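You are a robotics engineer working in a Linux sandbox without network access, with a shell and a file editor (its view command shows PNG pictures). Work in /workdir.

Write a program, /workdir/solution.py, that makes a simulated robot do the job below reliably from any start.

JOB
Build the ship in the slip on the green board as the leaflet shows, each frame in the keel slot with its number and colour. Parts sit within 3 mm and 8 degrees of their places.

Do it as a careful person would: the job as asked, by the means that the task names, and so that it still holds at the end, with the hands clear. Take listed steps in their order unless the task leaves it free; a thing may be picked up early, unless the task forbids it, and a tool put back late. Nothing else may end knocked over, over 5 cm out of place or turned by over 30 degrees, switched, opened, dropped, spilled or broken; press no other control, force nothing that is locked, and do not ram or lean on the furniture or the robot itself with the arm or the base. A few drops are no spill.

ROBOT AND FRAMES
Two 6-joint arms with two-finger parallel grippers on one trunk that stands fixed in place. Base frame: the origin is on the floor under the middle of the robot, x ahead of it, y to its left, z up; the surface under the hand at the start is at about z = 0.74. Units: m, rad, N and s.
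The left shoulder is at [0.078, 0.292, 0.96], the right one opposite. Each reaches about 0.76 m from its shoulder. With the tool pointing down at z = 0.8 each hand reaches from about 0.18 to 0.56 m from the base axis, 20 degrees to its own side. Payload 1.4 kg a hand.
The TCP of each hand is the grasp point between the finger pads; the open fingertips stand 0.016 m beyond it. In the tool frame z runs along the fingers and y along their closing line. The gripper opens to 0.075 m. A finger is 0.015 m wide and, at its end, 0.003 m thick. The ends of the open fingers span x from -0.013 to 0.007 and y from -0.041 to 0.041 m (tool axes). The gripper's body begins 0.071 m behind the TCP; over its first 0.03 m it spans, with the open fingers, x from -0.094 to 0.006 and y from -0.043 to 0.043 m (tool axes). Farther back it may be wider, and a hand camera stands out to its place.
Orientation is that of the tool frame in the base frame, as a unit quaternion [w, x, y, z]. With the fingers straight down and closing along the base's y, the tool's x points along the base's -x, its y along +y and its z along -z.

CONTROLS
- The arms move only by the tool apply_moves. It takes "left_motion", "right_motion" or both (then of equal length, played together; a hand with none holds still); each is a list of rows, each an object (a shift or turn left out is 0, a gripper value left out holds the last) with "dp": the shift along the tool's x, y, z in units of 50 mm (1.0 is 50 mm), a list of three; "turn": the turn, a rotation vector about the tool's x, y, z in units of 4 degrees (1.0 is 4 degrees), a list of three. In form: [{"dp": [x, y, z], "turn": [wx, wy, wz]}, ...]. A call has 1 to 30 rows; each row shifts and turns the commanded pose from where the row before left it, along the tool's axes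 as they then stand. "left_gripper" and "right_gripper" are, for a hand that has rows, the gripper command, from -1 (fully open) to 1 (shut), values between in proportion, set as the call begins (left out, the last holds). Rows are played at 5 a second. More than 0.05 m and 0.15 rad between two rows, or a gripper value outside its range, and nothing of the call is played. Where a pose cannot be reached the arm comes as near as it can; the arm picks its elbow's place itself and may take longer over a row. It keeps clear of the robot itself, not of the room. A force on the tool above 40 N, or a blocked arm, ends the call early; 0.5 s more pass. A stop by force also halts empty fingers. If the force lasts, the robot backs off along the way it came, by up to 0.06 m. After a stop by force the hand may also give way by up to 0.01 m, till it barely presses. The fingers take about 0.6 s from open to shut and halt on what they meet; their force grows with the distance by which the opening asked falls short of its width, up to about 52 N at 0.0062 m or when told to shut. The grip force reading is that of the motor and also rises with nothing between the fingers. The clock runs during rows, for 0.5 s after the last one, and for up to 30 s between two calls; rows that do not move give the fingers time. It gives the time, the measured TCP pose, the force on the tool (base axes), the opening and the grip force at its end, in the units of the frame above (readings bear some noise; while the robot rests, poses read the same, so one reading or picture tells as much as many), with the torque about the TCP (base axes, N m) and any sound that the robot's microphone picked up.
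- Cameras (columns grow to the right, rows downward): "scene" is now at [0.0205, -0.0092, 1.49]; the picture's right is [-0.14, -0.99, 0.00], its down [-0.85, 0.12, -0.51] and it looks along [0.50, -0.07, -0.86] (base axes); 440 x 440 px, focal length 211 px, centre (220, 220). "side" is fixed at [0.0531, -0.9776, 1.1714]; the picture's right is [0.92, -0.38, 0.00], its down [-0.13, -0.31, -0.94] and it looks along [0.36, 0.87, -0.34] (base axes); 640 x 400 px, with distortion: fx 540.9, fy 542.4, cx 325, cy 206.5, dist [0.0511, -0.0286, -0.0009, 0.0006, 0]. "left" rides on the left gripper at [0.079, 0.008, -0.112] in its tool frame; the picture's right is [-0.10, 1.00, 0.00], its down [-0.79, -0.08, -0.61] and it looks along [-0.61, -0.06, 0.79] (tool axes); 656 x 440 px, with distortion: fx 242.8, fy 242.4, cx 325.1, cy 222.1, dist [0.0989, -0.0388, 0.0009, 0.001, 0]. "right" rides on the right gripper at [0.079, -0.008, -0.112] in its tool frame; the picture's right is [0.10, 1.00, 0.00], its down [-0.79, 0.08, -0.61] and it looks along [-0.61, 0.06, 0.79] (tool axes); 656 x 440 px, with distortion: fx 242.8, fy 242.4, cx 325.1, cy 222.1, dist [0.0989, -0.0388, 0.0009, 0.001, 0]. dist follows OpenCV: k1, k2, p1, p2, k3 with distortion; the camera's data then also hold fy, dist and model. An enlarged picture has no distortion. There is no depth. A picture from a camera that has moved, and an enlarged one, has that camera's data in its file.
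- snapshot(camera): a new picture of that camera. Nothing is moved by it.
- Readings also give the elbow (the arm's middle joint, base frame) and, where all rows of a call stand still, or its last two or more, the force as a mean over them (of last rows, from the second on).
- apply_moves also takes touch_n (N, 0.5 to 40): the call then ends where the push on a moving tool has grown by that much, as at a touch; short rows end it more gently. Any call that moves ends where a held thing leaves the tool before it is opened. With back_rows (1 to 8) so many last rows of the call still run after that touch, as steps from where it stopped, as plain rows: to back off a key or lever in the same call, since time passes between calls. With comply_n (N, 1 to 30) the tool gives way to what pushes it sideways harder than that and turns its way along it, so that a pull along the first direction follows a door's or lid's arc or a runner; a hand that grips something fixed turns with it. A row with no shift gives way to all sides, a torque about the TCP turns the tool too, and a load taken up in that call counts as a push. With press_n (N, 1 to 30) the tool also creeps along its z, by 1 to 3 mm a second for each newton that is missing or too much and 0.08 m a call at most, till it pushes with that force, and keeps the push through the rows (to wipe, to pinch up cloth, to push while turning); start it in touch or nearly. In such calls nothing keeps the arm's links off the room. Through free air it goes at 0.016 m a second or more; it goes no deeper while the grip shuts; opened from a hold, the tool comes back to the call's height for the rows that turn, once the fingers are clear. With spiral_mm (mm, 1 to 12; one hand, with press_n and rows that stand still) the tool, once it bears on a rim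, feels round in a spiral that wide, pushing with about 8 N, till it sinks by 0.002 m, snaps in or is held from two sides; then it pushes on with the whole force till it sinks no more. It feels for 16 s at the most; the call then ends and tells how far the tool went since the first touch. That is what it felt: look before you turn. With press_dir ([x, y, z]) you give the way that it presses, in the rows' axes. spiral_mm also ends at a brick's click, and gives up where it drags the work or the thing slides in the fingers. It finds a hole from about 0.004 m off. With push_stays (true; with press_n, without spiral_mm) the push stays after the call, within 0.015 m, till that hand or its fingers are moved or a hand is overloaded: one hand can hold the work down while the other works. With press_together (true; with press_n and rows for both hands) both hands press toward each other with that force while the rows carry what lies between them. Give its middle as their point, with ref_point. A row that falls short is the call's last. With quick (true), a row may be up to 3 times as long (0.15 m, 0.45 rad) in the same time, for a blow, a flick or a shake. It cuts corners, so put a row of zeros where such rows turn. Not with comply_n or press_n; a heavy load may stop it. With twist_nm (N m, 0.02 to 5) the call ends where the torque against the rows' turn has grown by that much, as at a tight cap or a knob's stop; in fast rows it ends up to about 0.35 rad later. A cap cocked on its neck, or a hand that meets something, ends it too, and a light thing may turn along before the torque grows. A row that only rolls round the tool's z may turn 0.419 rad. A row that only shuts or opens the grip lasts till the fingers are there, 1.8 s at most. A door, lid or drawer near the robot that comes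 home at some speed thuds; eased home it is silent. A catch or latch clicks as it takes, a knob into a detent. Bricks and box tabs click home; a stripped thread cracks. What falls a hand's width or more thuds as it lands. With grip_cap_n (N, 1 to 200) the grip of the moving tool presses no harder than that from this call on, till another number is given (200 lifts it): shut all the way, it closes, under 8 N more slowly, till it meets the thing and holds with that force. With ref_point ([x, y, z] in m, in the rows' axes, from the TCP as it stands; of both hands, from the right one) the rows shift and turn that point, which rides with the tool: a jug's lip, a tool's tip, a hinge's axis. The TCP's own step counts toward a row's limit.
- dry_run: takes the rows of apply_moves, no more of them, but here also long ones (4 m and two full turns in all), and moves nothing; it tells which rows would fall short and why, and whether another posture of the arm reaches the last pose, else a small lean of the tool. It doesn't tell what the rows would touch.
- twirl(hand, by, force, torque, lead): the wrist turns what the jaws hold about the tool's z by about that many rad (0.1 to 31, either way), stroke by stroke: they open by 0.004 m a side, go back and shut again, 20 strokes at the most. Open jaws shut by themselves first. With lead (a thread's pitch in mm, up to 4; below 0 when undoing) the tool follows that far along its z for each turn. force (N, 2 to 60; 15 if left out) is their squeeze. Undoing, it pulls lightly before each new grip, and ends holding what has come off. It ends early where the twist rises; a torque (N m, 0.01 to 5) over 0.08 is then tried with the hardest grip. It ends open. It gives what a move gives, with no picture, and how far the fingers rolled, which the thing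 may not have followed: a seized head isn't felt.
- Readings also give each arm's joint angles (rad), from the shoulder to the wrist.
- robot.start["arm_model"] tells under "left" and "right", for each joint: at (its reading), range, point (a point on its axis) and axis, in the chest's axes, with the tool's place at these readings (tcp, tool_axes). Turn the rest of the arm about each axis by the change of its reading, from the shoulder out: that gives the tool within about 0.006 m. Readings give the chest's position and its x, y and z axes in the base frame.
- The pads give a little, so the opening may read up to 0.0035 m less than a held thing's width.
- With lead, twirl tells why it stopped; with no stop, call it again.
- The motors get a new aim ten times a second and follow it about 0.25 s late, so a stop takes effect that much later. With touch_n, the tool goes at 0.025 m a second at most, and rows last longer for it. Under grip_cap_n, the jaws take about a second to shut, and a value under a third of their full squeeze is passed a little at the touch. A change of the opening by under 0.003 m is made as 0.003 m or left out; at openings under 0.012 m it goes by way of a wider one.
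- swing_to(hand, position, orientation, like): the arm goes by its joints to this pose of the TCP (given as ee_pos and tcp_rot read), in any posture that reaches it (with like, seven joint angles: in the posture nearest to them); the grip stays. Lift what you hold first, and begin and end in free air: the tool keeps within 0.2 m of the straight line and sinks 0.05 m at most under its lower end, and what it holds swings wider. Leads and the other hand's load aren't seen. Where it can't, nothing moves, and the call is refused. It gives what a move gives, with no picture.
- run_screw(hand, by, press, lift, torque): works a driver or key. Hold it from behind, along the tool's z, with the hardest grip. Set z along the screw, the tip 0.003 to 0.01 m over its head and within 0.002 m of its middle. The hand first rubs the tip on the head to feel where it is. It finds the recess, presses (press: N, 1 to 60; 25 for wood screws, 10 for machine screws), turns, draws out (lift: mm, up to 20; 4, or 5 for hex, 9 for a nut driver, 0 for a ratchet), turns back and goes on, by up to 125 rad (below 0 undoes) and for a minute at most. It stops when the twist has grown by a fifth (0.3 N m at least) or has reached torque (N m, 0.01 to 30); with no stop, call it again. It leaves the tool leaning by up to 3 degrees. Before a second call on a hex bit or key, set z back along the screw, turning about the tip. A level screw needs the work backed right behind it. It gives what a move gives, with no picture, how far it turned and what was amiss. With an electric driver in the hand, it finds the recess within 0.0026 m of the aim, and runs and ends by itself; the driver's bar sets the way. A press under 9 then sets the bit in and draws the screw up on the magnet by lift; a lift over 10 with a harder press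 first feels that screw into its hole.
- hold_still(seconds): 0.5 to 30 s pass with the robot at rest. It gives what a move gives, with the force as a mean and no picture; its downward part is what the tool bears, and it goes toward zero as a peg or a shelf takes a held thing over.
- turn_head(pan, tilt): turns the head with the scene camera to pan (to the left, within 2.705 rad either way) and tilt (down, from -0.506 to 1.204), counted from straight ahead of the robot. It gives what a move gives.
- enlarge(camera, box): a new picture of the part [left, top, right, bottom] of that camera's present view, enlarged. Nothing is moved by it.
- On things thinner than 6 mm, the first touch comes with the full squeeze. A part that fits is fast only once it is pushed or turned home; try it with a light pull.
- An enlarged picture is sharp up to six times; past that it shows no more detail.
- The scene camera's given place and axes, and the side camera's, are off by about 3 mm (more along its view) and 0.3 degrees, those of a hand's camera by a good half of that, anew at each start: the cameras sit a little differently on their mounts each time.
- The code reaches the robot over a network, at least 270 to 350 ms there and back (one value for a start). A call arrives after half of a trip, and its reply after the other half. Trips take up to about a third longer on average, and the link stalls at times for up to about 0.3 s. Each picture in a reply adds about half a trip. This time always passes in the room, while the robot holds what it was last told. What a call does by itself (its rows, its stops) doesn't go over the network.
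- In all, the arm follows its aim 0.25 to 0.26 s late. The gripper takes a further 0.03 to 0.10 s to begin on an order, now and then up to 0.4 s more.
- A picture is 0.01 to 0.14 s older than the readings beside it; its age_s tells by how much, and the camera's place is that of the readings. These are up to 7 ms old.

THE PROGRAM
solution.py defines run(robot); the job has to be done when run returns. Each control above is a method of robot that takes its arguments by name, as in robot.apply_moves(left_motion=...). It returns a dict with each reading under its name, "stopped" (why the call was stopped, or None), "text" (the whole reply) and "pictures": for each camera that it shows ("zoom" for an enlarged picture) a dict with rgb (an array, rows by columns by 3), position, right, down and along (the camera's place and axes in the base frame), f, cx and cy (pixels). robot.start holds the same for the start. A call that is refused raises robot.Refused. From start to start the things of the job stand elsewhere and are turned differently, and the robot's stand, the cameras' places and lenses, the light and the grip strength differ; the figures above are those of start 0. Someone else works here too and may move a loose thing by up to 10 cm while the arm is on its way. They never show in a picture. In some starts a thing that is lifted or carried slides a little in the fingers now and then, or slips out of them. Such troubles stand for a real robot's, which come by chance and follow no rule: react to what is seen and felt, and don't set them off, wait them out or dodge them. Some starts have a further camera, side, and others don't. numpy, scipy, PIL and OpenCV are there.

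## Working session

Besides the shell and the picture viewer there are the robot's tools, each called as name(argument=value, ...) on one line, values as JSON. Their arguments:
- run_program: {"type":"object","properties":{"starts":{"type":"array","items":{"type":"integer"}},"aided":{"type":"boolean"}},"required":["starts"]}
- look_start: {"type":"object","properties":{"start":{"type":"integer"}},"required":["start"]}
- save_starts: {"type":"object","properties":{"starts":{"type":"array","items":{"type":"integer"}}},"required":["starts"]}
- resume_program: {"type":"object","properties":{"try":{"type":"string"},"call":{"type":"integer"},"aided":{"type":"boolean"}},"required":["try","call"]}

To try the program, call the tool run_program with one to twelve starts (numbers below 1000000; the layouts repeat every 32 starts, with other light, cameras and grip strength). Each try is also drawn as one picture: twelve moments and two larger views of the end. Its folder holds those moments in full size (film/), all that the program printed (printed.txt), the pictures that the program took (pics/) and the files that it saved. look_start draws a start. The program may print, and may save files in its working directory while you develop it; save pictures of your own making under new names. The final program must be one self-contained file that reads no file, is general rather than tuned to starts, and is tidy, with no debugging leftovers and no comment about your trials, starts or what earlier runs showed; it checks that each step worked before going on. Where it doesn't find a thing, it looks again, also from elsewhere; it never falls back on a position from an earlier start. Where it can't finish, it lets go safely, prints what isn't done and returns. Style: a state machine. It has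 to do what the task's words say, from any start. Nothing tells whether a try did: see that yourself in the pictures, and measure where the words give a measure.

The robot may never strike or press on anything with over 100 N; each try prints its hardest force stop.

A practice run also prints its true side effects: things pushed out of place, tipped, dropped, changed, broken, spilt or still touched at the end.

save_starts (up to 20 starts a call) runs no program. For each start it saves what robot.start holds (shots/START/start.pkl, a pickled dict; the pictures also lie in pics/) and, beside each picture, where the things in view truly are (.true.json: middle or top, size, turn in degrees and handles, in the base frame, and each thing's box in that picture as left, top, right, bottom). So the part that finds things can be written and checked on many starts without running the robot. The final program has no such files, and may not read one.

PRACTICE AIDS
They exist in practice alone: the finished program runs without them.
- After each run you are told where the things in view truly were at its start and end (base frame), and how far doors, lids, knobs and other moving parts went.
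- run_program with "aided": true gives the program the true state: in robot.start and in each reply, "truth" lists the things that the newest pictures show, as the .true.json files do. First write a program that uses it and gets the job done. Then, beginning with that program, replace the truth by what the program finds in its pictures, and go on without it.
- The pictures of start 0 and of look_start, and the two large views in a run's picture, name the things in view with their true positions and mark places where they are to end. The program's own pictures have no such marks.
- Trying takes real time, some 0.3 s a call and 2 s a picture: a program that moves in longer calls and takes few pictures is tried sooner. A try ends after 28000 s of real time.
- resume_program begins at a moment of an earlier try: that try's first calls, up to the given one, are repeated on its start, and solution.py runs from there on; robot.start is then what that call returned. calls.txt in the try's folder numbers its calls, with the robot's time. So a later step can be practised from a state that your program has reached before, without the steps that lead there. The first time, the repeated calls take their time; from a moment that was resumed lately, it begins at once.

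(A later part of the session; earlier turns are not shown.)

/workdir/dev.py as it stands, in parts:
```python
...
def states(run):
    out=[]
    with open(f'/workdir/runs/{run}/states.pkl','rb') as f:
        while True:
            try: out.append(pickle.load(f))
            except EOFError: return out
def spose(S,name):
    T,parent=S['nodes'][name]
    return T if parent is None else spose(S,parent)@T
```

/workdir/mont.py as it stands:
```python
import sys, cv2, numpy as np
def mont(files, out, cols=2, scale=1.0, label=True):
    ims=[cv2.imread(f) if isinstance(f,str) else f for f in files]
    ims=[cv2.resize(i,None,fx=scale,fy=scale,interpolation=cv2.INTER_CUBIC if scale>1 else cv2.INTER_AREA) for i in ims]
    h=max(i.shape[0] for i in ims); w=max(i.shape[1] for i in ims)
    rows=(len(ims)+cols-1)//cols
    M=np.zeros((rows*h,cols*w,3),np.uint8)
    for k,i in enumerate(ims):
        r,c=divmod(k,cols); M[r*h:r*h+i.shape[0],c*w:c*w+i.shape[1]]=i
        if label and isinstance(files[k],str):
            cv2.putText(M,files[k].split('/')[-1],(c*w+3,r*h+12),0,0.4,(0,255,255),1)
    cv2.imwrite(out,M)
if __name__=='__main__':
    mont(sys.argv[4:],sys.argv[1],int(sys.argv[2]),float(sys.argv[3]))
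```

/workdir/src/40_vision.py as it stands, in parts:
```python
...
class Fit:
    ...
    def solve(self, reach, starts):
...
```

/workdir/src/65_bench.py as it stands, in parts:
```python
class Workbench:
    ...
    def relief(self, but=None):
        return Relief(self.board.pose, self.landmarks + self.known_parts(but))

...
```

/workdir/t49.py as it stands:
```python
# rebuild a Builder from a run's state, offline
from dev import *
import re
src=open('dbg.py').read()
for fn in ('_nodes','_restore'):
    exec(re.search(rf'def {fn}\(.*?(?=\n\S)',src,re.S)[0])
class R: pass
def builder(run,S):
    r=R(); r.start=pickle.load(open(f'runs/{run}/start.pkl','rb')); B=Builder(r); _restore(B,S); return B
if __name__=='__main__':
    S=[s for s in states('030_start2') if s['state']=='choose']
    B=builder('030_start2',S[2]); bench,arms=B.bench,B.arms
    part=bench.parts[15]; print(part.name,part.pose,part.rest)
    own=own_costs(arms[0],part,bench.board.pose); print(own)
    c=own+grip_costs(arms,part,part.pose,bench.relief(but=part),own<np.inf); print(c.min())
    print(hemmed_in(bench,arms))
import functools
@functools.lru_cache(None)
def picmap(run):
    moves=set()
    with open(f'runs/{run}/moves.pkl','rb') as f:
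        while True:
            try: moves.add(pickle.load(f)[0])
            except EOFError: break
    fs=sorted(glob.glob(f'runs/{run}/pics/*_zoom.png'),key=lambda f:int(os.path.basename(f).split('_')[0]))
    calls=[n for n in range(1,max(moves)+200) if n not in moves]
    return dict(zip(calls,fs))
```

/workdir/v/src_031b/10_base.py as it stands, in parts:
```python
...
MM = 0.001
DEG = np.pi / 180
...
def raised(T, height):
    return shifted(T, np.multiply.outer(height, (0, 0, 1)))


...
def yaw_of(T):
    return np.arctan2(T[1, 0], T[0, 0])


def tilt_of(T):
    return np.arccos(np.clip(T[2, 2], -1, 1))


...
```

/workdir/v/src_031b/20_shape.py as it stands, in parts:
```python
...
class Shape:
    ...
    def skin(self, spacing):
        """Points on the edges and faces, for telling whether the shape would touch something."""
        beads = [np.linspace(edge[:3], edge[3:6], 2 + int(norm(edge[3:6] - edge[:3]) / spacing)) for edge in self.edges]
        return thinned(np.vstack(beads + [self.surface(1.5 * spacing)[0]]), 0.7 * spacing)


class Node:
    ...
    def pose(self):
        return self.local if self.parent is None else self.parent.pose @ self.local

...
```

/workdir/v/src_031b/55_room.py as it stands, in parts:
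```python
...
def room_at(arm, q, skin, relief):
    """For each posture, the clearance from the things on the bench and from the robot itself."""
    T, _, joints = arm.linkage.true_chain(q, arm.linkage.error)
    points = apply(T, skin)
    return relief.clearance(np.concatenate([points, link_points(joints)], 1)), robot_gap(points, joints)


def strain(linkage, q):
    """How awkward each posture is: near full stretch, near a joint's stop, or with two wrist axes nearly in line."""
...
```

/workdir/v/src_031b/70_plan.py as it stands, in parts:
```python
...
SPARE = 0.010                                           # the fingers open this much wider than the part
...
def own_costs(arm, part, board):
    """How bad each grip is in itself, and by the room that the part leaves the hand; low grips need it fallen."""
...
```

```bash
cd /workdir && ./lg 031_start16 | grep -v '^ f[0-9]\|gate' | sed 's/ real=[0-9]* cpu=[0-9]*//g' | cut -c1-170 | (head -24; echo ...; tail -30); cat > t56.py <<'EOF'
from t49 import *
SS=[s for s in states('031_start16') if s['state']=='choose']
B=builder('031_start16',SS[-2]); bench,arms=B.bench,B.arms
part=bench.parts[12]; print(part.name,part.pose,part.rest); own=own_costs(arms[0],part,bench.board.pose); relief=bench.relief(but=part)
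for arm in arms:
  for i in np.flatnonzero(own<np.inf):
    for j in range(2):
        T=part.pose@part.grips[j,i]
        q,ok=arm.linkage.solve(T[None]); room,gap=room_at(arm,q,arm.skin(part.widths[i]+SPARE),relief)
        q2,ok2=arm.linkage.solve(raised(T,0.04)[None],q); room2,gap2=room_at(arm,q2,arm.skin(part.widths[i]+SPARE),relief)
        if ok[0] and gap[0]>-1 and gap2[0]>0: print(arm.hand,i,j,'w',part.widths[i],'z',T[:3,2],'x',T[:3,0],q[0],strain(arm.linkage,q),room,gap,ok2,strain(arm.linkage,q2),room2,gap2)
print(arms[0].linkage.low,arms[0].linkage.high)
EOF
python3 t56.py; ls runs/031_start16
```

```text
[0 t=0] prepare 
[4 t=9] survey 
 missing ['deckhouse 1.15']
[16 t=9] choose 
[16 t=9] comb deckhouse
 merit 1.15 [187.2 -178.7 759.6] tilt 0
[16 t=9] calibrate deckhouse
[22 t=46] choose deckhouse
[22 t=46] comb deckhouse
 merit 1.19 [187.6 -179.1 759.5] tilt 1
[26 t=56] choose deckhouse
[26 t=56] comb deckhouse
 merit 1.19 [187.6 -179.1 759.5] tilt 1
[29 t=62] choose deckhouse
[29 t=62] comb deckhouse
 merit 1.19 [187.6 -179.1 759.5] tilt 1
[32 t=67] choose deckhouse
[32 t=67] comb deckhouse
 merit 1.19 [187.6 -179.1 759.5] tilt 1
[34 t=78] calibrate deckhouse
[40 t=92] choose deckhouse
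[40 t=92] comb deckhouse
 merit 1.19 [187.6 -179.1 759.5] tilt 1
[43 t=97] choose deckhouse
...
deckhouse [[ 0.53 -0.85  0.02  0.19]
 [ 0.85  0.53 -0.   -0.18]
 [-0.01  0.02  1.    0.74]
 [ 0.    0.    0.    1.  ]] 0
right 15 1 w 0.034 z [-0.58  0.35 -0.73] x [-0.62  0.39  0.68] [0.17 0.75 2.19 0.85 1.11 0.52] [0.] [3] [27.49] [ True] [0.] [18] [7.6]
right 16 1 w 0.034 z [-0.5   0.3  -0.81] x [-0.69  0.43  0.59] [0.21 0.64 2.28 0.76 1.17 0.6 ] [0.] [12] [22.58] [ True] [0.] [18] [7.37]
right 17 1 w 0.034 z [-0.41  0.25 -0.88] x [-0.74  0.47  0.48] [0.25 0.53 2.36 0.67 1.23 0.68] [0.] [12] [17.47] [ True] [0.] [18] [6.97]
right 18 1 w 0.034 z [-0.32  0.19 -0.93] x [-0.79  0.49  0.37] [0.31 0.42 2.44 0.59 1.3  0.76] [0.] [12] [12.35] [ True] [0.] [18] [6.27]
right 19 1 w 0.034 z [-0.22  0.13 -0.97] x [-0.82  0.51  0.26] [0.37 0.32 2.51 0.53 1.38 0.84] [0.] [12] [7.09] [ True] [0.] [18] [5.58]
right 20 1 w 0.034 z [-0.12  0.06 -0.99] x [-0.84  0.52  0.14] [0.45 0.23 2.57 0.47 1.47 0.93] [0.] [12] [0.74] [ True] [0.] [18] [2.08]
[-2.58 -1.54  0.4  -1.54  0.03 -2.06] [3.02 2.06 3.05 1.54 3.11 2.06]
calls.txt
f001.jpg
f002.jpg
f003.jpg
f004.jpg
f005.jpg
f006.jpg
f007.jpg
f008.jpg
f009.jpg
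f010.jpg
f011.jpg
f012.jpg
f013.jpg
f014.jpg
f015.jpg
f016.jpg
f017.jpg
f018.jpg
f019.jpg
f020.jpg
f021.jpg
f022.jpg
f023.jpg
f024.jpg
f025.jpg
f026.jpg
f027.jpg
f028.jpg
f029.jpg
f030.jpg
f031.jpg
f032.jpg
f033.jpg
f034.jpg
f035.jpg
f036.jpg
f037.jpg
f038.jpg
f039.jpg
f040.jpg
f041.jpg
f042.jpg
f043.jpg
f044.jpg
f045.jpg
f046.jpg
f047.jpg
f048.jpg
f049.jpg
f050.jpg
f051.jpg
f052.jpg
f053.jpg
f054.jpg
f055.jpg
f056.jpg
f057.jpg
f058.jpg
f059.jpg
f060.jpg
f061.jpg
f062.jpg
f063.jpg
f064.jpg
f065.jpg
f066.jpg
f067.jpg
f068.jpg
f069.jpg
f070.jpg
f071.jpg
f072.jpg
f073.jpg
f074.jpg
f075.jpg
f076.jpg
f077.jpg
f078.jpg
f079.jpg
f080.jpg
f081.jpg
f082.jpg
f083.jpg
f084.jpg
f085.jpg
f086.jpg
f087.jpg
f088.jpg
f089.jpg
f090.jpg
f091.jpg
f092.jpg
f093.jpg
f094.jpg
f095.jpg
f096.jpg
f097.jpg
f098.jpg
f099.jpg
f100.jpg
f101.jpg
f102.jpg
f103.jpg
f104.jpg
f105.jpg
f106.jpg
f107.jpg
f108.jpg
f109.jpg
f110.jpg
f111.jpg
f112.jpg
f113.jpg
f114.jpg
f115.jpg
f116.jpg
f117.jpg
f118.jpg
f119.jpg
f120.jpg
f121.jpg
f122.jpg
f123.jpg
f124.jpg
f125.jpg
f126.jpg
f127.jpg
f128.jpg
f129.jpg
f130.jpg
f131.jpg
f132.jpg
f133.jpg
f134.jpg
f135.jpg
f136.jpg
f137.jpg
f138.jpg
f139.jpg
f140.jpg
f141.jpg
f142.jpg
f143.jpg
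f144.jpg
f145.jpg
f146.jpg
f147.jpg
f148.jpg
f149.jpg
f150.jpg
f151.jpg
f152.jpg
f153.jpg
f154.jpg
f155.jpg
f156.jpg
f157.jpg
f158.jpg
f159.jpg
f160.jpg
f161.jpg
f162.jpg
f163.jpg
f164.jpg
f165.jpg
f166.jpg
f167.jpg
f168.jpg
f169.jpg
f170.jpg
f171.jpg
f172.jpg
f173.jpg
f174.jpg
f175.jpg
f176.jpg
f177.jpg
film
film.png
h020.jpg
h021.jpg
h022.jpg
h023.jpg
h024.jpg
h025.jpg
h026.jpg
h027.jpg
h028.jpg
h029.jpg
h030.jpg
h031.jpg
h154.jpg
h155.jpg
h156.jpg
h157.jpg
h158.jpg
h159.jpg
h160.jpg
h161.jpg
h162.jpg
h163.jpg
h164.jpg
h168.jpg
h169.jpg
h170.jpg
h171.jpg
h172.jpg
h173.jpg
h174.jpg
h175.jpg
h176.jpg
log.txt
looks.pkl
moves.pkl
pics
printed.txt
solution.py
start.pkl
states.pkl
w004.jpg
w005.jpg
w006.jpg
w010.jpg
w011.jpg
w012.jpg
w013.jpg
w014.jpg
w015.jpg
w016.jpg
w017.jpg
w018.jpg
w022.jpg
w033.jpg
w037.jpg
w047.jpg
w051.jpg
w059.jpg
w063.jpg
w071.jpg
w075.jpg
w083.jpg
w087.jpg
w095.jpg
w099.jpg
w107.jpg
w111.jpg
w120.jpg
w124.jpg
w136.jpg
w140.jpg
w152.jpg
w156.jpg
w166.jpg
w170.jpg
```

```bash
cd /workdir && python3 t51.py 031 2>&1 | cut -c1-260; cat t51.py
```

```text
031_start16 slip [0.2  0.26] -0.0 lean 0.0 0.4 0.5 0.2 0.2 0.2 0.2 0.0 0.2 0.1 0.2 0.3 0.3 0.3 0.3 0.3 0.3 0.3 0.3
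031_start17 slip [-0.94  0.03] 0.0 lean 0.0 0.0 0.4 0.3 -0.5 0.1 0.4 2.1 -0.2 0.4 0.0 0.3 0.3 0.2 -0.1 0.3 -0.1 0.6 0.4 0.2 -0.8 -0.1 -0.0 2.1
031_start18 slip [-0.43 -0.53] 0.1 lean 0.0 0.2 0.2 0.4 0.3 0.5 1.3 1.1 0.2 -0.1 2.2 1.9 1.5 0.0 2.0 -0.2 -0.1 -0.3 -0.0
031_start19 slip [0.18 0.57] -0.1 lean 0.0 0.0 0.2 0.3 0.4 -0.0 0.4 1.2 0.4 -1.4 -1.1 0.5 0.2 0.3 0.2 -0.1 -0.3 0.3 0.2 -0.3 1.6
031_start20 slip [-0.44 -0.08] -0.2 lean 0.0 -0.8 0.3 0.3 -0.9 0.3 0.2 -0.4 -0.1 -0.7 -0.7 0.3 -0.0 0.2 -0.2 0.2 0.6 -0.3 0.1 0.0
031_start21 slip [-0.69 -0.41] 0.1 lean 0.0 0.0 0.4 0.4 0.6 -0.3 1.0 1.4 0.6 0.0 -0.1 -0.3 -0.6 -0.0 0.2 -0.4 -0.6 -0.0 -0.2 -0.7 -0.1
031_start22 slip [0.47 0.34] -0.1 lean 0.0 0.0 0.3 0.3 0.4 0.4 0.9 1.3 1.4 0.0 0.3 0.6 1.9 1.9 0.7 0.1 -0.1 0.1 -0.2 -0.7 -0.4
031_start23 slip [-0.49 -0.73] 0.0 lean 0.0 0.3 0.1 0.2 0.3 0.4 0.4 0.3 0.2 0.2 0.6 -0.5 -0.1 0.0 0.0 1.8 2.0 -0.6 1.4 -1.8 1.3 -3.2 0.0 -1.5 0.3 -1.2 -1.9 -1.9 -1.8 -1.6 -1.4 0.0 0.0 0.1 -0.3
031_start24 slip [-0.05  0.31] 0.0 lean 0.0 0.1 0.3 0.1 0.3 0.1 0.1 -1.0 0.3 0.1 -0.0 0.2 0.2 -0.2 0.2 0.2 0.4 0.6 0.2 -0.3 0.2 0.3 0.0 0.1 0.1 0.0 0.3 0.2 0.4 0.6 0.2 -0.2 0.2 0.3 0.0 0.2 0.2 0.0 0.3 -0.2 0.2 0.7 0.2 -0.1 0.2 0.3 0.0 0.1 0.2 0.0 0.4 -0.0 0.3 
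031_start25 slip [-0.07 -0.13] -0.0 lean 0.0 0.0 0.3 0.1 0.2 0.3 0.3 0.2 0.3 0.1 -0.1 2.1 0.5 2.6 0.2 1.6 1.7 -0.2 0.3 0.1 1.0 0.5 0.2 0.4 0.0 0.3 -0.0 0.0 0.2 1.7 1.7 2.0 1.2 1.5 1.2 1.4
031_start26 slip [ 0.11 -0.99] -0.1 lean 0.0 0.0 0.3 0.3 0.3 0.5 0.5 0.7 0.7 0.3 0.2 0.3 0.3 0.2 0.0 0.1 -0.0 -0.2 0.1 -0.2
031_start27 slip [0.31 0.72] -0.1 lean 0.0 0.0 0.2 0.2 0.3 0.3 0.3 0.5 0.4 0.3 0.3 0.0 0.6 0.3 0.1 -0.0 2.0 1.2 0.5 -0.1 -0.3 0.1
from dev import *
for d in sorted(glob.glob(f'runs/{sys.argv[1]}*')):
    run=d.split('/')[1]; S=states(run); out=[]
    for s in S:
        if s['state']=='choose' and s['parts']['keel']['seated']:
            n=sum(p['seated'] for p in s['parts'].values())
            k=pose_twist(s['nodes']['keel'][0]); sl=pose_twist(s['nodes']['slip'][0])
            out.append(f"{k[4]/DEG:.1f}")
    sl0=pose_twist(S[2]['nodes']['slip'][0])
    print(run,'slip',sl[:2]/MM,np.round(sl[5]/DEG,1),'lean',' '.join(out))
```

```bash
cd /workdir && for s in 23 25 27 17; do echo "== $s"; ./lg 031_start$s | grep -B9 -A1 'EXC\|\] seek' | grep -v '^--' | sed 's/ real=[0-9]* cpu=[0-9]*//g' | cut -c1-200 | head -70; done
```

```text
== 23
 f170 v2 tool[0.1 -0.1 -0.][0. -0. -0.] st 0.68/587 | cam 0.57/60 [-0. 0. 0.][0. 0. -0.] | keel 0.60/87 [-0.1 -0.5 -0.1][-0. 2.1 -0.] | aft deck 0.71/443 [-0. -0.1 0.][-0. 0.1 -0.1] head 0.59/234
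 gate -2 f170 [-0.1 -0.2 0.3][-0.3 -0.2 2.] r[0.8 -0.3 0.1] aim [-0.8 -0.9 -0.9 -0.9] d [-2.6 -2.1 -3.4] F [0.3 0.1 1.4] w 13.9
[404 t=814] release aft deck
[407 t=822] check aft deck
 f171 v1 tool[-0.8 0.9 1.1][-0. 0.2 -0.1] st 0.72/675 | cam 0.55/58 [-0.1 -0.1 0.][0. 0. -0.1] | keel 0.63/84 [0.1 -0.5 -0.1][-0. 0.6 -0.] | aft deck 0.74/481 [-0.4 -0.3 0.5][0.1 -0.3 0.3]
[408 t=822] choose aft deck
 plan fore deck right cost 2.7 spot [0. -7. 16.5] lean 14 to keel [0. -75. 61.8]
[408 t=822] approach fore deck
 f172 v2 tool[4.8 -2.1 -5.7][-0.1 -0.1 -0.2] st 0.64/910 | fore deck 0.22/343 [-2.4 -9.6 -0.1][-0. -0.2 -1.]
[411 t=826] seek fore deck
[411 t=826] survey fore deck
 missing ['capstan 1.12']
[419 t=834] choose fore deck
 plan fore deck right cost 3.7 spot [0. -7. 16.5] lean 7 to keel [0. -75. 61.8]
[419 t=834] approach fore deck
 f173 v2 tool[6.2 0.7 -5.][0.2 -0.1 0.2] st 0.58/957 | fore deck 0.15/243 [3. -2.6 0.4][-1.3 7.4 2.9]
[422 t=849] seek fore deck
[422 t=849] survey fore deck
 missing ['capstan 1.12']
[430 t=857] choose fore deck
 plan fore deck right cost 4.0 spot [0. -7. 16.5] lean -0 to keel [0. -75. 61.8]
[430 t=857] approach fore deck
 f174 v2 tool[-2.7 -4. -4.][-0. 0.4 0.] st 0.68/768 | fore deck 0.31/214 [-1.1 -13.5 2.6][-4.4 -14.3 -0.1]
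[433 t=869] seek fore deck
[433 t=869] survey fore deck
 f259 v2 tool[3.9 7.6 -3.3][0.4 -0. 0.3] st 0.74/1056 | capstan 0.27/86 [-0. -0.1 -0.1][0.6 0.1 -0.]
 f260 v1 tool[-0.2 0. 0.2][-0. -0. 0.] st 0.81/196 | capstan 0.30/80 [-0.1 -0.2 -0.4][3.2 -0. -0.]
[653 t=1406] line_up capstan
 f261 v1 tool[1. 1.1 0.4][0.1 0. -0.2] st 0.80/172 | capstan 0.27/88 [0. -0.1 -0.][0.1 -0. 0.]
 f262 v1 tool[0. 0. -0.][0. -0. -0.] st 0.80/171 | capstan 0.28/87 [-0. -0.3 -0.3][2.1 -0.3 -0.]
 gate 6 f262 [-0.6 0.6 5.7] r[0.4 0.3 -0.1] aim [-1. -0.2] d [-0.1 0.5 0.4] F [-2.4 0.3 0.4] w 15.8
[655 t=1412] work_in capstan
 f263 v1 tool[0.3 0.7 -0.5][-0.1 0. 0.] st 0.79/160 | capstan 0.20/91 [-0.1 -0.1 -0.][0. 0.1 0.]
 f264 v1 tool[0. -0. -0.][-0. 0. -0.] st 0.80/165 | capstan 0.20/85 [-0.2 -0.3 -0.1][1. 0.2 -0.]
 EXC Trouble('the capstan is not seen in the hand')
[657 t=1416] recover capstan
== 25
 f219 v1 tool[0.1 0.2 -0.2][0.1 -0. 0.] st 0.79/866 | cam 0.03/4 [-0.2 -0. 0.][0. 0. -0.] | keel 0.81/69 [-0. -0. -0.][0. 1.4 -0.] | fore deck 0.75/328 [-0.1 -0.1 0.][0. -0.2 0.1] | capstan 0.45/97 [0
 gate 8.5 f219 [-0.6 0.2 9.2] r[-0.1 0. -0.2] aim [-0.9 -0.4] d [-0.3 0.7 0.4] F [-0.5 0. 0.3] w 15.6
[512 t=1119] work_in capstan
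 f220 v1 tool[0.1 0.6 -0.2][-0. -0. -0.1] st 0.76/827 | cam 0.07/10 [-0.1 0.1 0.][0. 0. -0.] | keel 0.81/76 [0. 0.1 -0.][0. 1.4 -0.] | fore deck 0.69/311 [-0.1 -0.2 0.][0. -0.3 0.1] | capstan 0.32/67 
 f221 v1 tool[0.2 0.2 -0.2][0.1 -0. 0.] st 0.75/843 | cam 0.06/9 [-0. 0.1 0.][0. 0. -0.] | keel 0.77/81 [-0. 0. -0.][0. 1.3 -0.] | fore deck 0.67/325 [-0.1 -0.2 0.][0. -0.2 0.1] | capstan 0.32/75 [0.4
 gate 0 f221 [-1.1 -0.5 -0.] r[-0.1 0.3 -0.] aim [-0.9 -0.4] d [-0.1 0.2 0.3] F [0.8 0.3 0.9] w 15.6
[514 t=1124] release capstan
[517 t=1131] check capstan
 f222 v1 tool[-0.1 0.2 0.4][0.1 0.1 0.] st 0.77/906 | cam 0.00/6 [0. 0.1 0.][0. 0. -0.] | keel 0.80/66 [0. 0. -0.][0. -0.2 -0.] | fore deck 0.69/333 [-0.1 -0.1 0.][0. -0.4 0.2] | capstan 0.31/90 [-0.9
[518 t=1131] seek capstan
[518 t=1131] survey capstan
 gate -2 f259 [-0.3 0.1 2.6] r[-0.2 0.2 0.3] aim [-0.7 -1.] d [-0.4 -0.4 -4.7] F [-2.4 -0.5 2.4] w 15.6
 f260 v1 tool[0.1 -0.1 -0.][0. -0. -0.] st 0.76/520 | cam 0.75/33 [-0. 0. 0.][0. 0. 0.] | keel 0.20/4 [0.1 -0.2 -0.1][0. 1.9 0.] | fore deck 0.75/169 [-0.2 -0.6 0.1][0. 0.1 0.1] | capstan 0.52/70 [-0.
 gate -2 f260 [-0.3 0.1 2.6] r[-0.5 0.6 0.4] aim [-0.7 -1.] d [-2.8 -2. -5.] F [1.3 1.3 3.2] w 15.6
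 f261 v1 tool[0. -0. -0.2][-0. -0.1 0.1] st 0.77/523 | cam 0.78/34 [-0. 0. 0.][0. 0. -0.] | keel 0.29/3 [0. -0.2 -0.][0. 2.1 0.] | fore deck 0.72/171 [-0.1 -0.6 0.1][0. 0.1 0.1] | capstan 0.49/65 [-0.
 f262 v1 tool[0. 0. 0.][0. -0. -0.] st 0.75/526 | cam 0.77/34 [-0. -0. 0.][0. 0. 0.] | keel 0.33/4 [0. -0.1 -0.][0. 2.1 0.] | fore deck 0.70/172 [-0.1 -0.6 0.][0. 0.1 0.1] | capstan 0.58/52 [-1.5 1.2 
 gate -2 f262 [0.3 -1. -1.6] r[-5.1 -6.3 -0.1] aim [-0.7 -0.9] d [-0.9 -0.9 -4.4] F [-0.5 -0.1 2.3] w 15.6
[614 t=1371] release capstan
[617 t=1379] check capstan
 f263 v1 tool[0.4 1.2 -0.5][-0.3 -0. -0.1] st 0.74/611 | cam 0.79/36 [0.1 0. 0.][0. 0. -0.] | keel 0.60/36 [0.1 -0.2 0.][-0. 1.7 0.] | fore deck 0.69/192 [0.1 -0.5 -0.][0. 0.4 0.1] | capstan 0.53/84 [
 EXC Trouble('the capstan sits 1.2 mm and 13.4 degrees off')
[618 t=1379] recover capstan
 gate 19.5 f276 [-0.4 -0.5 14.5] r[1.2 1.2 -0.1] aim [-0.8 -0.6] d [0. -0.3 3.7] F [0.8 1.4 0.] w 4.9
[648 t=1456] work_in aft mast
 f277 v1 tool[0.1 -1.6 0.3][0.1 -0. 0.2] st 0.80/816 | cam 0.56/11 [-0.2 0.3 0.][0. 0. -0.] | aft deck 0.70/152 [-0.1 -0.3 0.1][-0. -0.7 -0.1] | aft mast 0.69/84 [0.2 -0.1 0.1][-0. -0. -0.]
 gate 10.5 f277 [-0.4 -1. 6.4] r[0.4 0.2 -0.1] aim [-0.8 -0.6] d [-1. 0.1 4.] F [1.6 1.2 0.4] w 4.9
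 f278 v1 tool[-0.6 0.8 -0.3][-0.1 -0.1 -0.1] st 0.79/814 | cam 0.59/12 [0.1 -0.1 0.][0. 0. -0.] | aft deck 0.76/154 [-0. -0.5 0.4][-0. -0.4 -0.] | aft mast 0.72/81 [0.1 -0.1 0.2][-0.1 0. -0.]
 gate -2 f278 [0.2 -0.3 0.2] r[-0. -0.9 -0.1] aim [-0.8 -0.6] d [-2.8 0.7 -1.8] F [-3.5 -2.9 -0.1] w 4.9
[652 t=1464] release aft mast
[655 t=1471] check aft mast
 f279 v1 tool[0.4 0.2 0.1][-0. 0. -0.1] st 0.79/912 | cam 0.69/13 [-0.2 -0.1 0.][0. 0. -0.] | keel 0.48/3 [-0. -0.2 -0.][0. 2. -0.] | aft deck 0.64/138 [0. 0. 0.4][0. -0.4 0.] | aft mast 0.76/102 [-0.
 EXC Trouble('the aft mast sits 3.6 mm and 3.0 degrees off')
[656 t=1471] recover aft mast
[662 t=1488] grasp aft mast
 f281 v1 tool[-0.5 -1.8 -0.2][0. -0.1 0.3] st 0.77/1120 | cam 0.61/19 [0. 0.2 0.][0. 0. 0.] | keel 0.45/30 [0.1 0. 0.][-0. 1.3 0.] | aft deck 0.78/74 [0.3 -0. 0.3][-0.1 0.5 0.1] | aft mast 0.72/106 [-
 f282 v1 tool[0. -0.1 -0.4][-0.1 -0. -0.] st 0.77/1126 | cam 0.58/20 [-0.2 -0. 0.][0. 0. 0.] | keel 0.44/29 [0.1 -0.1 0.][-0. 1.1 0.] | aft deck 0.79/74 [0.4 -0. 0.3][-0.1 0.4 0.1] | aft mast 0.56/77 
 f283 v1 tool[0.1 -0.1 -0.1][-0. -0. -0.] st 0.77/1136 | cam 0.53/20 [-0.1 -0. 0.][0. 0. 0.] | keel 0.50/34 [0.1 -0.1 0.][-0. 1.1 0.] | aft deck 0.77/76 [0.4 -0. 0.3][-0.1 0.3 0.1] | aft mast 0.58/77 
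[667 t=1503] work_in aft mast
 gate -2 f283 [-0. -0.6 -0.1] r[2.3 2.7 0.1] aim [0. 0.] d [-0.3 0.5 2.1] F [1.5 -0.8 0.4] w 4.6
[667 t=1503] release aft mast
[670 t=1512] check aft mast
 f284 v1 tool[0.4 -0.4 -0.][0.2 0.1 -0.1] st 0.76/1244 | cam 0.57/36 [0.2 -0. 0.][0. 0. 0.] | keel 0.61/43 [0.2 -0.3 0.][-0. 1.2 0.] | aft deck 0.71/77 [0.4 -0.1 0.4][-0.1 0.5 0.1] | aft mast 0.14/89 
[671 t=1512] seek aft mast
[671 t=1512] survey aft mast
[684 t=1530] grasp aft mast
 f286 v1 tool[-0.6 -1.5 1.8][0.2 0.2 0.3] st 0.75/1313 | keel 0.56/19 [0. -0.1 -0.1][-0. 1.3 -0.] | aft deck 0.70/110 [0.2 0.2 0.2][-0.1 0.4 0.1] | aft mast 0.67/111 [0.2 -0.2 0.3][-0. -0.1 0.]
 f287 v1 tool[-0.9 0.2 -1.][-0.1 -0.1 0.1] st 0.76/1305 | keel 0.68/17 [0. -0.1 -0.1][-0. 1.4 -0.] | aft deck 0.71/106 [0.3 0.1 0.2][-0.1 0.5 0.1] | aft mast 0.61/83 [0. 0.3 -1.4][0.1 -0. 0.]
 f288 v1 tool[-0. -0.1 -0.][-0. 0. 0.] st 0.75/1317 | keel 0.56/21 [0. -0.1 -0.1][-0. 1.4 -0.] | aft deck 0.71/105 [0.3 0.1 0.2][-0.1 0.6 0.1] | aft mast 0.62/82 [0.2 -0.6 -1.5][-0.4 -0.1 -0.]
[689 t=1547] work_in aft mast
 gate -2 f288 [0. -1.1 0.2] r[1.9 2.4 -74.9] aim [0. 0.] d [0.4 0. 0.7] F [0.5 -0.2 0.6] w 4.9
[689 t=1547] release aft mast
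[692 t=1556] check aft mast
 f289 v1 tool[0.3 -0.5 -0.][0.1 -0. 0.] st 0.73/1311 | cam 0.39/2 [-0.1 0.1 0.][0. 0. 0.] | keel 0.68/26 [-0. 0. -0.][-0. 1.5 -0.] | aft deck 0.73/102 [0.3 0.1 0.2][-0.1 0.1 0.2] | aft mast 0.23/97 [7
[693 t=1556] seek aft mast
[693 t=1556] survey aft mast
== 27
 f190 v2 tool[0. -0.1 0.3][0. -0. 0.1] st 0.69/659 | keel 0.28/19 [-0.2 0.4 0.1][-0. 2.6 -0.] | aft deck 0.70/364 [0.2 -0.3 -0.8][-1.2 -0. -0.2] head 0.59/256
 gate 3.5 f190 [1.4 0.3 9.2][1. 0. 18.] r[4.2 -0.8 0.2] aim [-0.3 0.2 -0.4 0.7] d [-1.8 -0. -5.9] F [2.1 2. 3.6] w 13.7
 f191 v2 tool[0.3 -0. 0.3][-0.1 0. -0.1] st 0.69/661 | keel 0.29/18 [-0.3 0.3 0.1][-0. 2.5 -0.] | aft deck 0.71/362 [0.2 -0.4 -0.8][-1.2 -0. -0.2] head 0.61/256
 gate 3.5 f191 [1.4 0.3 9.2][1.1 -0.1 18.9] r[4.6 -1.1 0.1] aim [-0.3 0.2 -0.4 0.7] d [-3. -1. -6.1] F [5.6 2.4 2.8] w 13.7
 f192 v2 tool[0.1 0.1 -0.7][0. -0.1 0.1] st 0.73/663 | keel 0.18/14 [-0.7 0.3 -0.][-0. 2.4 -0.] | aft deck 0.72/368 [0.2 -0.4 -0.9][-1.4 -0. -0.3] head 0.62/253
 gate 3.5 f192 [0.9 -1.4 9.][0.5 -1.7 17.8] r[4.2 -0.3 0.1] aim [-0.9 -1.5 -0.9 -1.] d [-1.2 -0.4 -4.8] F [1.6 1.8 2.6] w 13.7
 f193 v2 tool[0.1 0.1 0.2][-0. 0.1 0.1] st 0.74/647 | keel 0.14/14 [-0.6 0.2 0.][0. 2.3 -0.] | aft deck 0.72/370 [0.2 -0.4 -0.9][-1.4 -0. -0.3] head 0.61/257
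 gate 3.5 f193 [0.9 -1.4 9.1][0.5 -1.8 18.4] r[4.5 -0.7 0.2] aim [-0.9 -1.5 -0.9 -1.] d [-3.4 -1. -5.8] F [3.4 1.1 3.5] w 13.7
 f194 v2 tool[-0.1 -0.3 0.1][-0. -0.1 -0.1] st 0.75/661 | keel 0.13/19 [-0.6 0.3 0.][-0. 2.3 -0.] | aft deck 0.69/364 [0.2 -0.5 -1.1][-1.6 -0. -0.3] head 0.60/256
 EXC Trouble('the aft deck does not go in')
[480 t=1066] recover aft deck
 gate 8.5 f256 [-3. 2.2 4.6] r[-0.4 0. -0.] aim [-0.8 0.6] d [0.7 -0.2 2.3] F [1.3 -1.1 0.7] w 12.5
 f257 v1 tool[1.4 0.4 0.1][-0.2 0.1 -0.1] st 0.82/696 | keel 0.69/39 [0. -0.2 0.][-0. 1.9 0.] | aft deck 0.78/232 [0.1 -0.3 -0.][0. -0.3 0.1] | far cask 0.75/153 [-0.2 0.1 -0.1][0.2 0.2 -0.]
 gate 8.5 f257 [-1.7 1.6 6.] r[0. -0.9 0.1] aim [-0.8 0.6] d [0.6 0.4 1.] F [6.6 -4.7 0.9] w 12.5
[636 t=1422] work_in far cask
 f258 v1 tool[-0.8 -0. -0.9][0. -0.3 -0.1] st 0.81/656 | keel 0.72/37 [-0. 0.1 -0.1][-0. 1.7 0.] | aft deck 0.79/226 [0.1 0.1 -0.1][0. -0.3 0.2] | far cask 0.75/130 [-0. 0.1 -0.1][0.2 0. -0.]
 gate 0 f258 [0.1 0.1 -0.2] r[0.2 -0.9 -0.] aim [-0.8 0.6] d [-0.6 -0.7 1.5] F [-1.6 1. -0.3] w 12.5
[638 t=1425] release far cask
[641 t=1432] check far cask
 f259 v1 tool[3.6 -1.7 0.5][0.2 0.3 0.1] st 0.79/911 | keel 0.71/35 [0. 0. 0.1][-0. 2. -0.] | aft deck 0.73/214 [0. 0.1 -0.2][0. -0.1 0.1] | far cask 0.27/137 [-1.3 -0.3 -1.][8.2 10.3 -0.]
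[642 t=1432] seek far cask
[642 t=1432] survey far cask
== 17
 gate 12.5 f203 [-1.6 0.2 10.8] r[-0.1 -0.3 0.2] aim [-0.9 -0.4] d [-0.1 0.5 1.1] F [1.7 0.4 0.1] w 33.0
[482 t=1092] work_in deckhouse
 f204 v1 tool[0.2 0.1 -0.1][-0. 0. 0.2] st 0.70/482 | cam 0.82/14 [0. 0. 0.][0. 0. 0.] | keel 0.21/2 [-0. 0. -0.1][-0. -0.2 0.] | aft deck 0.71/195 [-0.1 -0.3 0.1][0. 0. 0.] | deckhouse 0.63/92 [-0. -
 gate 3.5 f204 [-0.5 -0.2 3.6] r[-0.3 -0.4 0.1] aim [-0.9 -0.4] d [0.2 0.2 0.1] F [0. -0.1 0.3] w 33.0
 f205 v1 tool[-0.3 0.3 -0.][-0.1 0. 0.] st 0.69/463 | cam 0.78/11 [0.1 0.1 0.][0. 0. 0.] | aft deck 0.68/198 [0. -0.4 0.1][0. -0.3 0.] | deckhouse 0.64/89 [-0. 0.1 0.2][0.3 0. 0.2]
 gate -2 f205 [-0.4 -0.5 -0.] r[0.1 -0.1 0.1] aim [-0.9 -0.4] d [-1.6 -0.6 -1.7] F [1.8 0.2 2.5] w 33.0
[486 t=1098] release deckhouse
[489 t=1105] check deckhouse
 f206 v1 tool[-0.4 0.3 0.2][0. -0. 0.] st 0.73/506 | cam 0.85/20 [0.1 0.1 0.][0. 0. 0.] | keel 0.51/6 [0. 0. -0.][-0. -0.1 0.] | aft deck 0.71/195 [-0.2 -0.4 0.1][0. -0.1 0.] | deckhouse 0.62/134 [1.8
 EXC Trouble('the deckhouse sits 5.3 mm and 4.0 degrees off')
[490 t=1105] recover deckhouse
```

```bash
cd /workdir && python3 mont.py v/o.png 3 0.62 runs/031_start23/f172.jpg runs/031_start23/f173.jpg runs/031_start23/f263.jpg runs/031_start27/f258.jpg runs/031_start27/f259.jpg runs/031_start25/f221.jpg runs/031_start25/f222.jpg runs/031_start17/f205.jpg runs/031_start17/f206.jpg
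```

```text
(no output)
```

View /workdir/v/o.png

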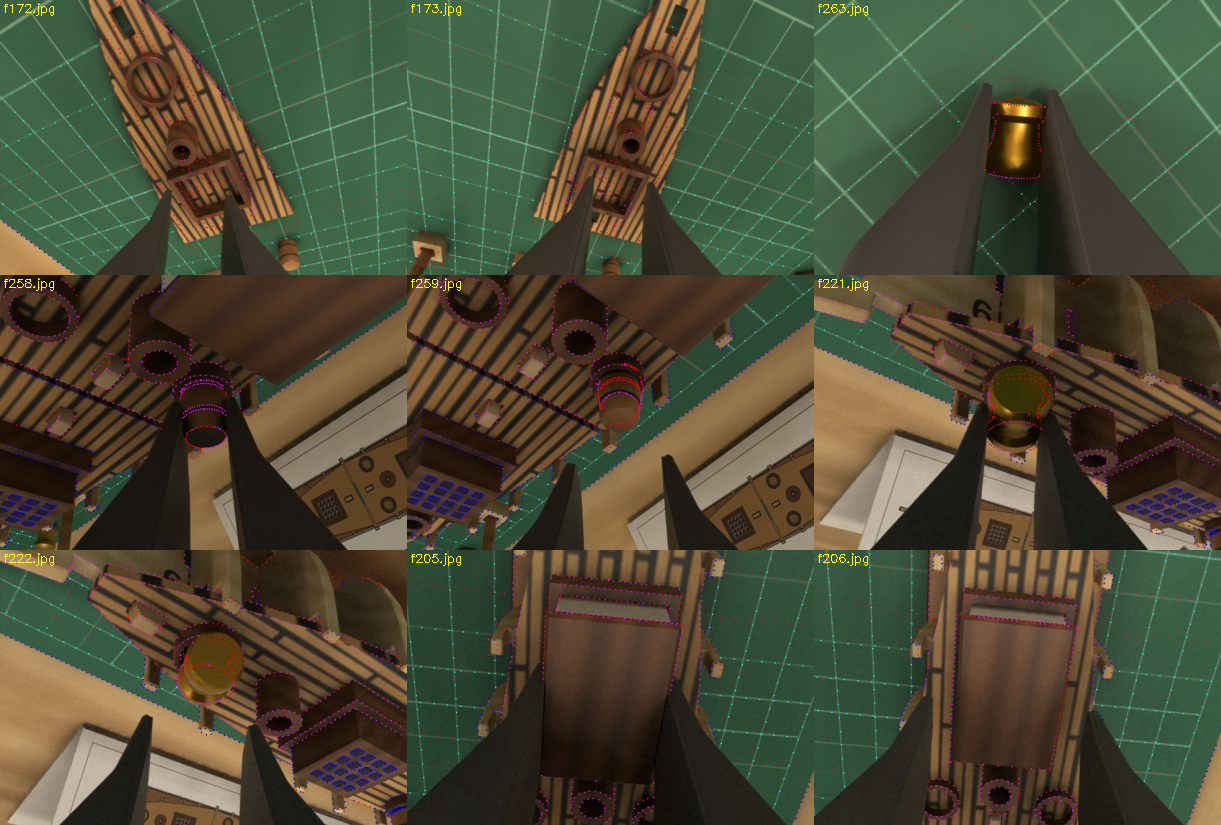

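```bash
cd /workdir && for s in 25 23; do echo "== $s"; ./lg 031_start$s | grep 'capstan' | grep -v 'choose\|comb' | sed 's/ real=[0-9]* cpu=[0-9]*//g; s/tool.*| capstan/capstan/' | cut -c1-110 | paste -sd';' | sed 's/; */; /g' | fold -w 4000; done; ./lg 031_start23 | grep -A12 'plan fore deck' | grep 'plan\|fore deck 0\|approach' | sed 's/tool.*| fore/fore/' | head -20;  python3 - <<'EOF'
from t49 import *
for S in states('031_start23'):
    if S['state'] in('approach','grasp') and S['part']=='fore deck': T=spose(S,'fore deck'); print(S['state'],T[:3,3]/MM,yaw_of(T)/DEG,tilt_of(T)/DEG,S['parts']['fore deck']['merit'])
for r in ('031_start23','031_start25'):
  for S in states(r):
    if S['state'] in('approach','carry','seek') and S['part']=='capstan': T=spose(S,'capstan'); print(r,S['calls'],S['state'],T[:3,3]/MM,T[:3,2],round(S['parts']['capstan']['merit'],2))
EOF
cat runs/031_start23/printed.txt | tail; ls runs/031_start23/*.json runs/031_start23/film 2>/dev/null
```

```text
== 25
 missing ['capstan 1.05']; [16 t=8] calibrate capstan; plan capstan right cost 6.3 spot [0. 0. 17.] lean 28 to fore deck [0. -37. 4.]; [498 t=1084] approach capstan; f212 v2 capstan 0.44/131 [1.7 -1.9 -2.3][-0. 0. 0.]; [501 t=1089] grasp capstan; f213 v1 capstan 0.38/81 [-0. -0.2 -1.][-0. -0. 0.]; f214 v1 capstan 0.45/97 [1.6 -0.7 -0.6][-1.2 -1.6 0.]; f215 v1 capstan 0.50/102 [2.9 -1.6 -1.4][-2.6 -0.9 -0.]; [507 t=1105] carry capstan; f216 v2 capstan 0.44/99 [0.8 0.2 -0.2][-0.4 -0.7 -0.]; f217 v1 capstan 0.45/99 [1. 0.9 0.2][1.7 -3.2 -0.]; [510 t=1110] line_up capstan; f218 v1 capstan 0.45/99 [0.2 0.1 -0.][-0.1 -0.3 -0.]; f219 v1 capstan 0.45/97 [0.4 0.2 -0.][0.8 -1.2 -0.]; [512 t=1119] work_in capstan; f220 v1 capstan 0.32/67 [0.1 0.1 0.][-0.1 -0.1 -0.]; f221 v1 capstan 0.32/75 [0.4 -2.2 -1.1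][-1.8 1.4 -0.]; [514 t=1124] release capstan; [517 t=1131] check capstan; f222 v1 capstan 0.31/90 [-0.9 1.1 -3.5][1.7 -2.4 -0.]; [518 t=1131] seek capstan; [518 t=1131] survey capstan; missing ['capstan 0.96']; plan capstan right cost 14.9 spot [0. 0. 17.] lean -14 to fore deck [0. -37. 4.]; [566 t=1264] approach capstan; f234 v2 capstan 0.54/76 [-0.8 0.5 -3.3][-0.7 -0.9 -0.]; [569 t=1270] grasp capstan; f235 v1 capstan 0.57/69 [1.7 0.3 0.3][-0.5 -4. 0.]; f236 v1 capstan 0.49/65 [-0.6 0.4 1.4][-1.7 -1.1 -0.]; f237 v1 capstan 0.64/69 [0.5 -0.5 6.7][1. 2.5 0.]; [574 t=1282] carry capstan; f238 v2 capstan 0.51/80 [1.9 -1.6 2.3][-3.4 -2.9 -0.]; f239 v1 capstan 0.74/71 [1.2 -1.2 -3.][-8.2 -9.5 0.]; [578 t=1292] line_up capstan; f240 v1 capstan 0.59/76 [-0. -0. -0.1][-0.1 -0. -0.]; [580 t=1301] work_in capstan; f241 v1 capstan 0.50/62 [-0.2 0.1 -0.2][0.3 0.3 0.]; f242 v1 capstan 0.52/52 [-1.8 1.5 -3.8][-1.2 -2.3 0.]; f243 v1 capstan 0.55/61 [-0.1 0.1 -0.1][0. 0.1 -0.]; f244 v1 capstan 0.53/66 [-0.4 0.2 -0.4][0.3 0.5 -0.]; f245 v1 capstan 0.50/70 [-0.4 0.2 -0.3][0.4 0.6 -0.]; f246 v1 capstan 0.49/59 [-1.3 0.8 -4.5][-4.8 -5.8 -0.]; f247 v1 capstan 0.48/72 [-0.4 0.2 -0.3][0.4 0.6 0.]; f248 v1 capstan 0.54/54 [-0.8 0.4 -3.4][-4.8 -5.8 -0.]; f249 v1 capstan 0.53/60 [-0. 0. -0.1][0. 0.1 -0.]; f250 v1 capstan 0.59/73 [0.1 -0. -0.1][-0.2 -0.2 -0.]; f251 v1 capstan 0.58/72 [0. -0.1 -0.][-0.1 -0.1 -0.]; f252 v1 capstan 0.54/74 [0. -0.1 -0.][-0.1 -0.1 -0.]; f253 v1 capstan 0.51/74 [0. -0. -0.1][-0.1 -0. -0.]; f254 v1 capstan 0.57/71 [0. -0. -0.1][-0.1 -0. -0.]; f255 v1 capstan 0.55/67 [-0.5 0.3 -0.5][0.5 0.6 -0.]; f256 v1 capstan 0.48/69 [-0.4 0.2 -0.3][0.4 0.5 0.]; f257 v1 capstan 0.53/53 [-0.4 -0.3 -2.3][-6.2 -5. 0.]; f258 v1 capstan 0.52/68 [-0.4 0.2 -0.3][0.3 0.6 0.]; f259 v1 capstan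 0.56/67 [-0.6 0.3 -0.5][0.4 0.8 0.]; f260 v1 capstan 0.52/70 [-0.6 0.3 -0.5][0.5 0.8 -0.]; f261 v1 capstan 0.49/65 [-0.3 0.1 -0.2][0.3 0.3 -0.]; f262 v1 capstan 0.58/52 [-1.5 1.2 -4.7][-4.1 -5.8 -0.]; [614 t=1371] release capstan; [617 t=1379] check capstan; f263 v1 capstan 0.53/84 [-3.3 1.6 0.6][6.8 11.6 0.]; EXC Trouble('the capstan sits 1.2 mm and 13.4 degrees off'); [618 t=1379] recover capstan; plan capstan right cost 6.3 spot [0. 0. 17.] lean 14 to fore deck [0. -37. 4.]; [620 t=1385] approach capstan; f264 v2 capstan 0.55/90 [2.1 -0. 0.8][-0. -8. 0.]; [623 t=1391] grasp capstan; f265 v1 capstan 0.47/93 [0.3 -0.9 0.2][-2.3 -0.5 0.]; f266 v1 capstan 0.50/59 [0. 0.9 -0.8][-0.8 -0.2 0.]; f267 v1 capstan 0.51/59 [0.3 0.5 -1.2][-1.3 -0.2 0.]; [628 t=1407] work_in capstan; [628 t=1407] release capstan; [631 t=1414] check capstan; f268 v1 capstan 0.47/90 [-0.6 -0.5 0.3][0.4 5.1 0.]
== 23
 missing ['aft deck 1.18', 'capstan 0.86']; [54 t=102] calibrate capstan; missing ['capstan 1.12']; missing ['capstan 1.12']; missing ['capstan 1.12']; plan capstan right cost 41.5 spot [0. 1.6 16.4] lean -58 to board/slip [-122.2 -257.8 8.6]; [637 t=1372] approach capstan; f252 v2 capstan 0.57/122 [0. 1.7 0.2][-0.1 -0.6 0.]; [640 t=1378] grasp capstan; f253 v1 capstan 0.45/121 [-1.3 -1.3 0.9][-0. 0.2 0.]; f254 v2 capstan 0.47/124 [-0.1 -1.1 0.1][-0. 0.7 0.]; f255 v1 capstan 0.55/87 [-0.1 0.7 0.6][-1.8 0.2 0.]; f256 v2 capstan 0.52/86 [-0.1 0.6 0.5][-1.3 -0.1 -0.]; f257 v1 capstan 0.53/100 [-0.2 0.8 0.7][-3.1 0.4 0.]; f258 v2 capstan 0.55/90 [-0.1 0.9 0.7][-2.6 -0. -0.]; [649 t=1395] carry capstan; f259 v2 capstan 0.27/86 [-0. -0.1 -0.1][0.6 0.1 -0.]; f260 v1 capstan 0.30/80 [-0.1 -0.2 -0.4][3.2 -0. -0.]; [653 t=1406] line_up capstan; f261 v1 capstan 0.27/88 [0. -0.1 -0.][0.1 -0. 0.]; f262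 v1 capstan 0.28/87 [-0. -0.3 -0.3][2.1 -0.3 -0.]; [655 t=1412] work_in capstan; f263 v1 capstan 0.20/91 [-0.1 -0.1 -0.][0. 0.1 0.]; f264 v1 capstan 0.20/85 [-0.2 -0.3 -0.1][1. 0.2 -0.]; EXC Trouble('the capstan is not seen in the hand'); [657 t=1416] recover capstan; [657 t=1416] release capstan; [660 t=1423] check capstan; f265 v1 capstan 0.51/123 [-0.5 -0. -0.1][-0. -0.6 0.]; plan capstan right cost 13.8 spot [0. 1.6 17.6] lean 58 to fore deck [0. -37. 4.]; [661 t=1423] approach capstan; f266 v2 capstan 0.48/124 [-0. -0. 0.][-0. 0.1 0.]; [665 t=1433] grasp capstan; f267 v1 capstan 0.44/120 [0. -0. -0.][-0. 0.3 0.]; f268 v1 capstan 0.48/104 [0.2 0.2 -0.5][0.2 -0.1 -0.]; f269 v1 capstan 0.46/103 [0.2 0.2 -0.5][0.5 -0. 0.]; [671 t=1449] carry capstan; f270 v2 capstan 0.39/113 [-0. -0.1 0.][-0.3 0.2 -0.]; f271 v1 capstan 0.41/115 [0. -0.4 -0.3][2. 0.1 -0.]; [675 t=1460] line_up capstan; f272 v1 capstan 0.39/114 [0. 0. 0.][-0.2 -0. -0.]; f273 v1 capstan 0.40/114 [0.1 -0.2 -0.1][1. -0.2 -0.]; [677 t=1467] work_in capstan; f274 v1 capstan 0.29/80 [0. 0.1 -0.][0.2 -0.1 0.]; f275 v1 capstan 0.23/85 [0.1 -5.6 -0.5][10.8 -0.9 0.]; [679 t=1470] release capstan; [682 t=1477] check capstan; f276 v1 capstan 0.36/119 [-0.6 -0.2 -0.3][2.7 0.4 -0.]
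 plan fore deck right cost 2.7 spot [0. -7. 16.5] lean 14 to keel [0. -75. 61.8]
[408 t=822 real=1392 cpu=133] approach fore deck
 f172 v2 fore deck 0.22/343 [-2.4 -9.6 -0.1][-0. -0.2 -1.]
 plan fore deck right cost 3.7 spot [0. -7. 16.5] lean 7 to keel [0. -75. 61.8]
[419 t=834 real=1414 cpu=139] approach fore deck
 f173 v2 fore deck 0.15/243 [3. -2.6 0.4][-1.3 7.4 2.9]
 plan fore deck right cost 4.0 spot [0. -7. 16.5] lean -0 to keel [0. -75. 61.8]
[430 t=857 real=1442 cpu=145] approach fore deck
 f174 v2 fore deck 0.31/214 [-1.1 -13.5 2.6][-4.4 -14.3 -0.1]
 plan fore deck right cost 7.0 spot [0. -7. 16.5] lean 14 to keel [0. -75. 61.8]
[441 t=874 real=1468 cpu=151] approach fore deck
 f175 v2 fore deck 0.39/495 [-3.6 -15.6 4.5][-2.3 0.5 -1.5]
 plan fore deck right cost 6.0 spot [0. -7. 16.5] lean 14 to keel [0. -75. 61.8]
[444 t=886 real=1477 cpu=152] approach fore deck
 f176 v2 fore deck 0.78/466 [3.8 -4. -4.7][2.3 -0.5 1.7]
 f177 v1 fore deck 0.75/468 [0.1 -0. -0.1][0.1 -0.2 0.1]
 f178 v2 fore deck 0.75/466 [-0.1 0.2 0.][-0.1 -0. 0.1] head 0.15/246
 f179 v2 fore deck 0.75/463 [-0.1 0.2 0.][-0.2 -0. 0.] head 0.16/251
 f180 v3 fore deck 0.60/444 [-0.1 -0. 0.][0.1 0.1 0.] head 0.31/245
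 f181 v2 fore deck 0.62/440 [-0. 0. 0.][0.1 -0. 0.] head 0.50/249
approach [ 449.34 -306.45  745.  ] -0.0958111441281052 0.08360087327770492 1.5010026279403652
approach [ 449.16 -306.45  745.08] -0.27528257590098626 0.07658321957650616 1.5862329295977609
approach [ 449.6  -306.74  745.08] -0.2767341910211482 0.07674852031598672 1.6215137664670505
approach [ 449.55 -306.76  745.08] -0.23854971558516813 0.0771352876239111 1.6087372390409649
approach [ 445.89 -322.29  749.57] -1.7419102464605756 2.39741370384563 1.6087372390409649
grasp [ 449.52 -326.55  744.98] -0.020844035960343378 0.10943824750512256 1.6087372390409649
031_start23 637 approach [ 327.49 -446.85  748.51] [-0.1 -1.   0. ] 1.16
031_start23 649 carry [ 325.19 -447.48  778.78] [-0.1  -1.    0.03] 1.2
031_start23 661 approach [ 349.32 -241.18  753.56] [-0.7   0.71  0.  ] 1.2
031_start23 671 carry [ 348.67 -245.19  783.37] [-0.7   0.71  0.  ] 1.2
031_start25 498 approach [ 614.09 -257.22  740.09] [ 0. -0.  1.] 1.21
031_start25 507 carry [ 614.11 -257.78  760.05] [-0.01  0.    1.  ] 1.21
031_start25 518 seek [470.9  -97.28 821.23] [ 0.01 -0.05  1.  ] 1.21
031_start25 566 approach [478.43 -92.05 836.55] [-0.82 -0.57  0.07] 0.96
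031_start25 574 carry [471.55 -95.98 864.33] [-0.81 -0.57  0.13] 1.2
031_start25 620 approach [ 477.34 -100.21  825.24] [-0.08  0.2   0.98] 1.2
work_in: the capstan is not seen in the hand
The ship is built.
runs/031_start23/film:
00_0s.png
01_54s.png
02_102s.png
03_162s.png
04_240s.png
05_380s.png
06_533s.png
07_819s.png
08_966s.png
09_1135s.png
10_1397s.png
11_1591s.png
```

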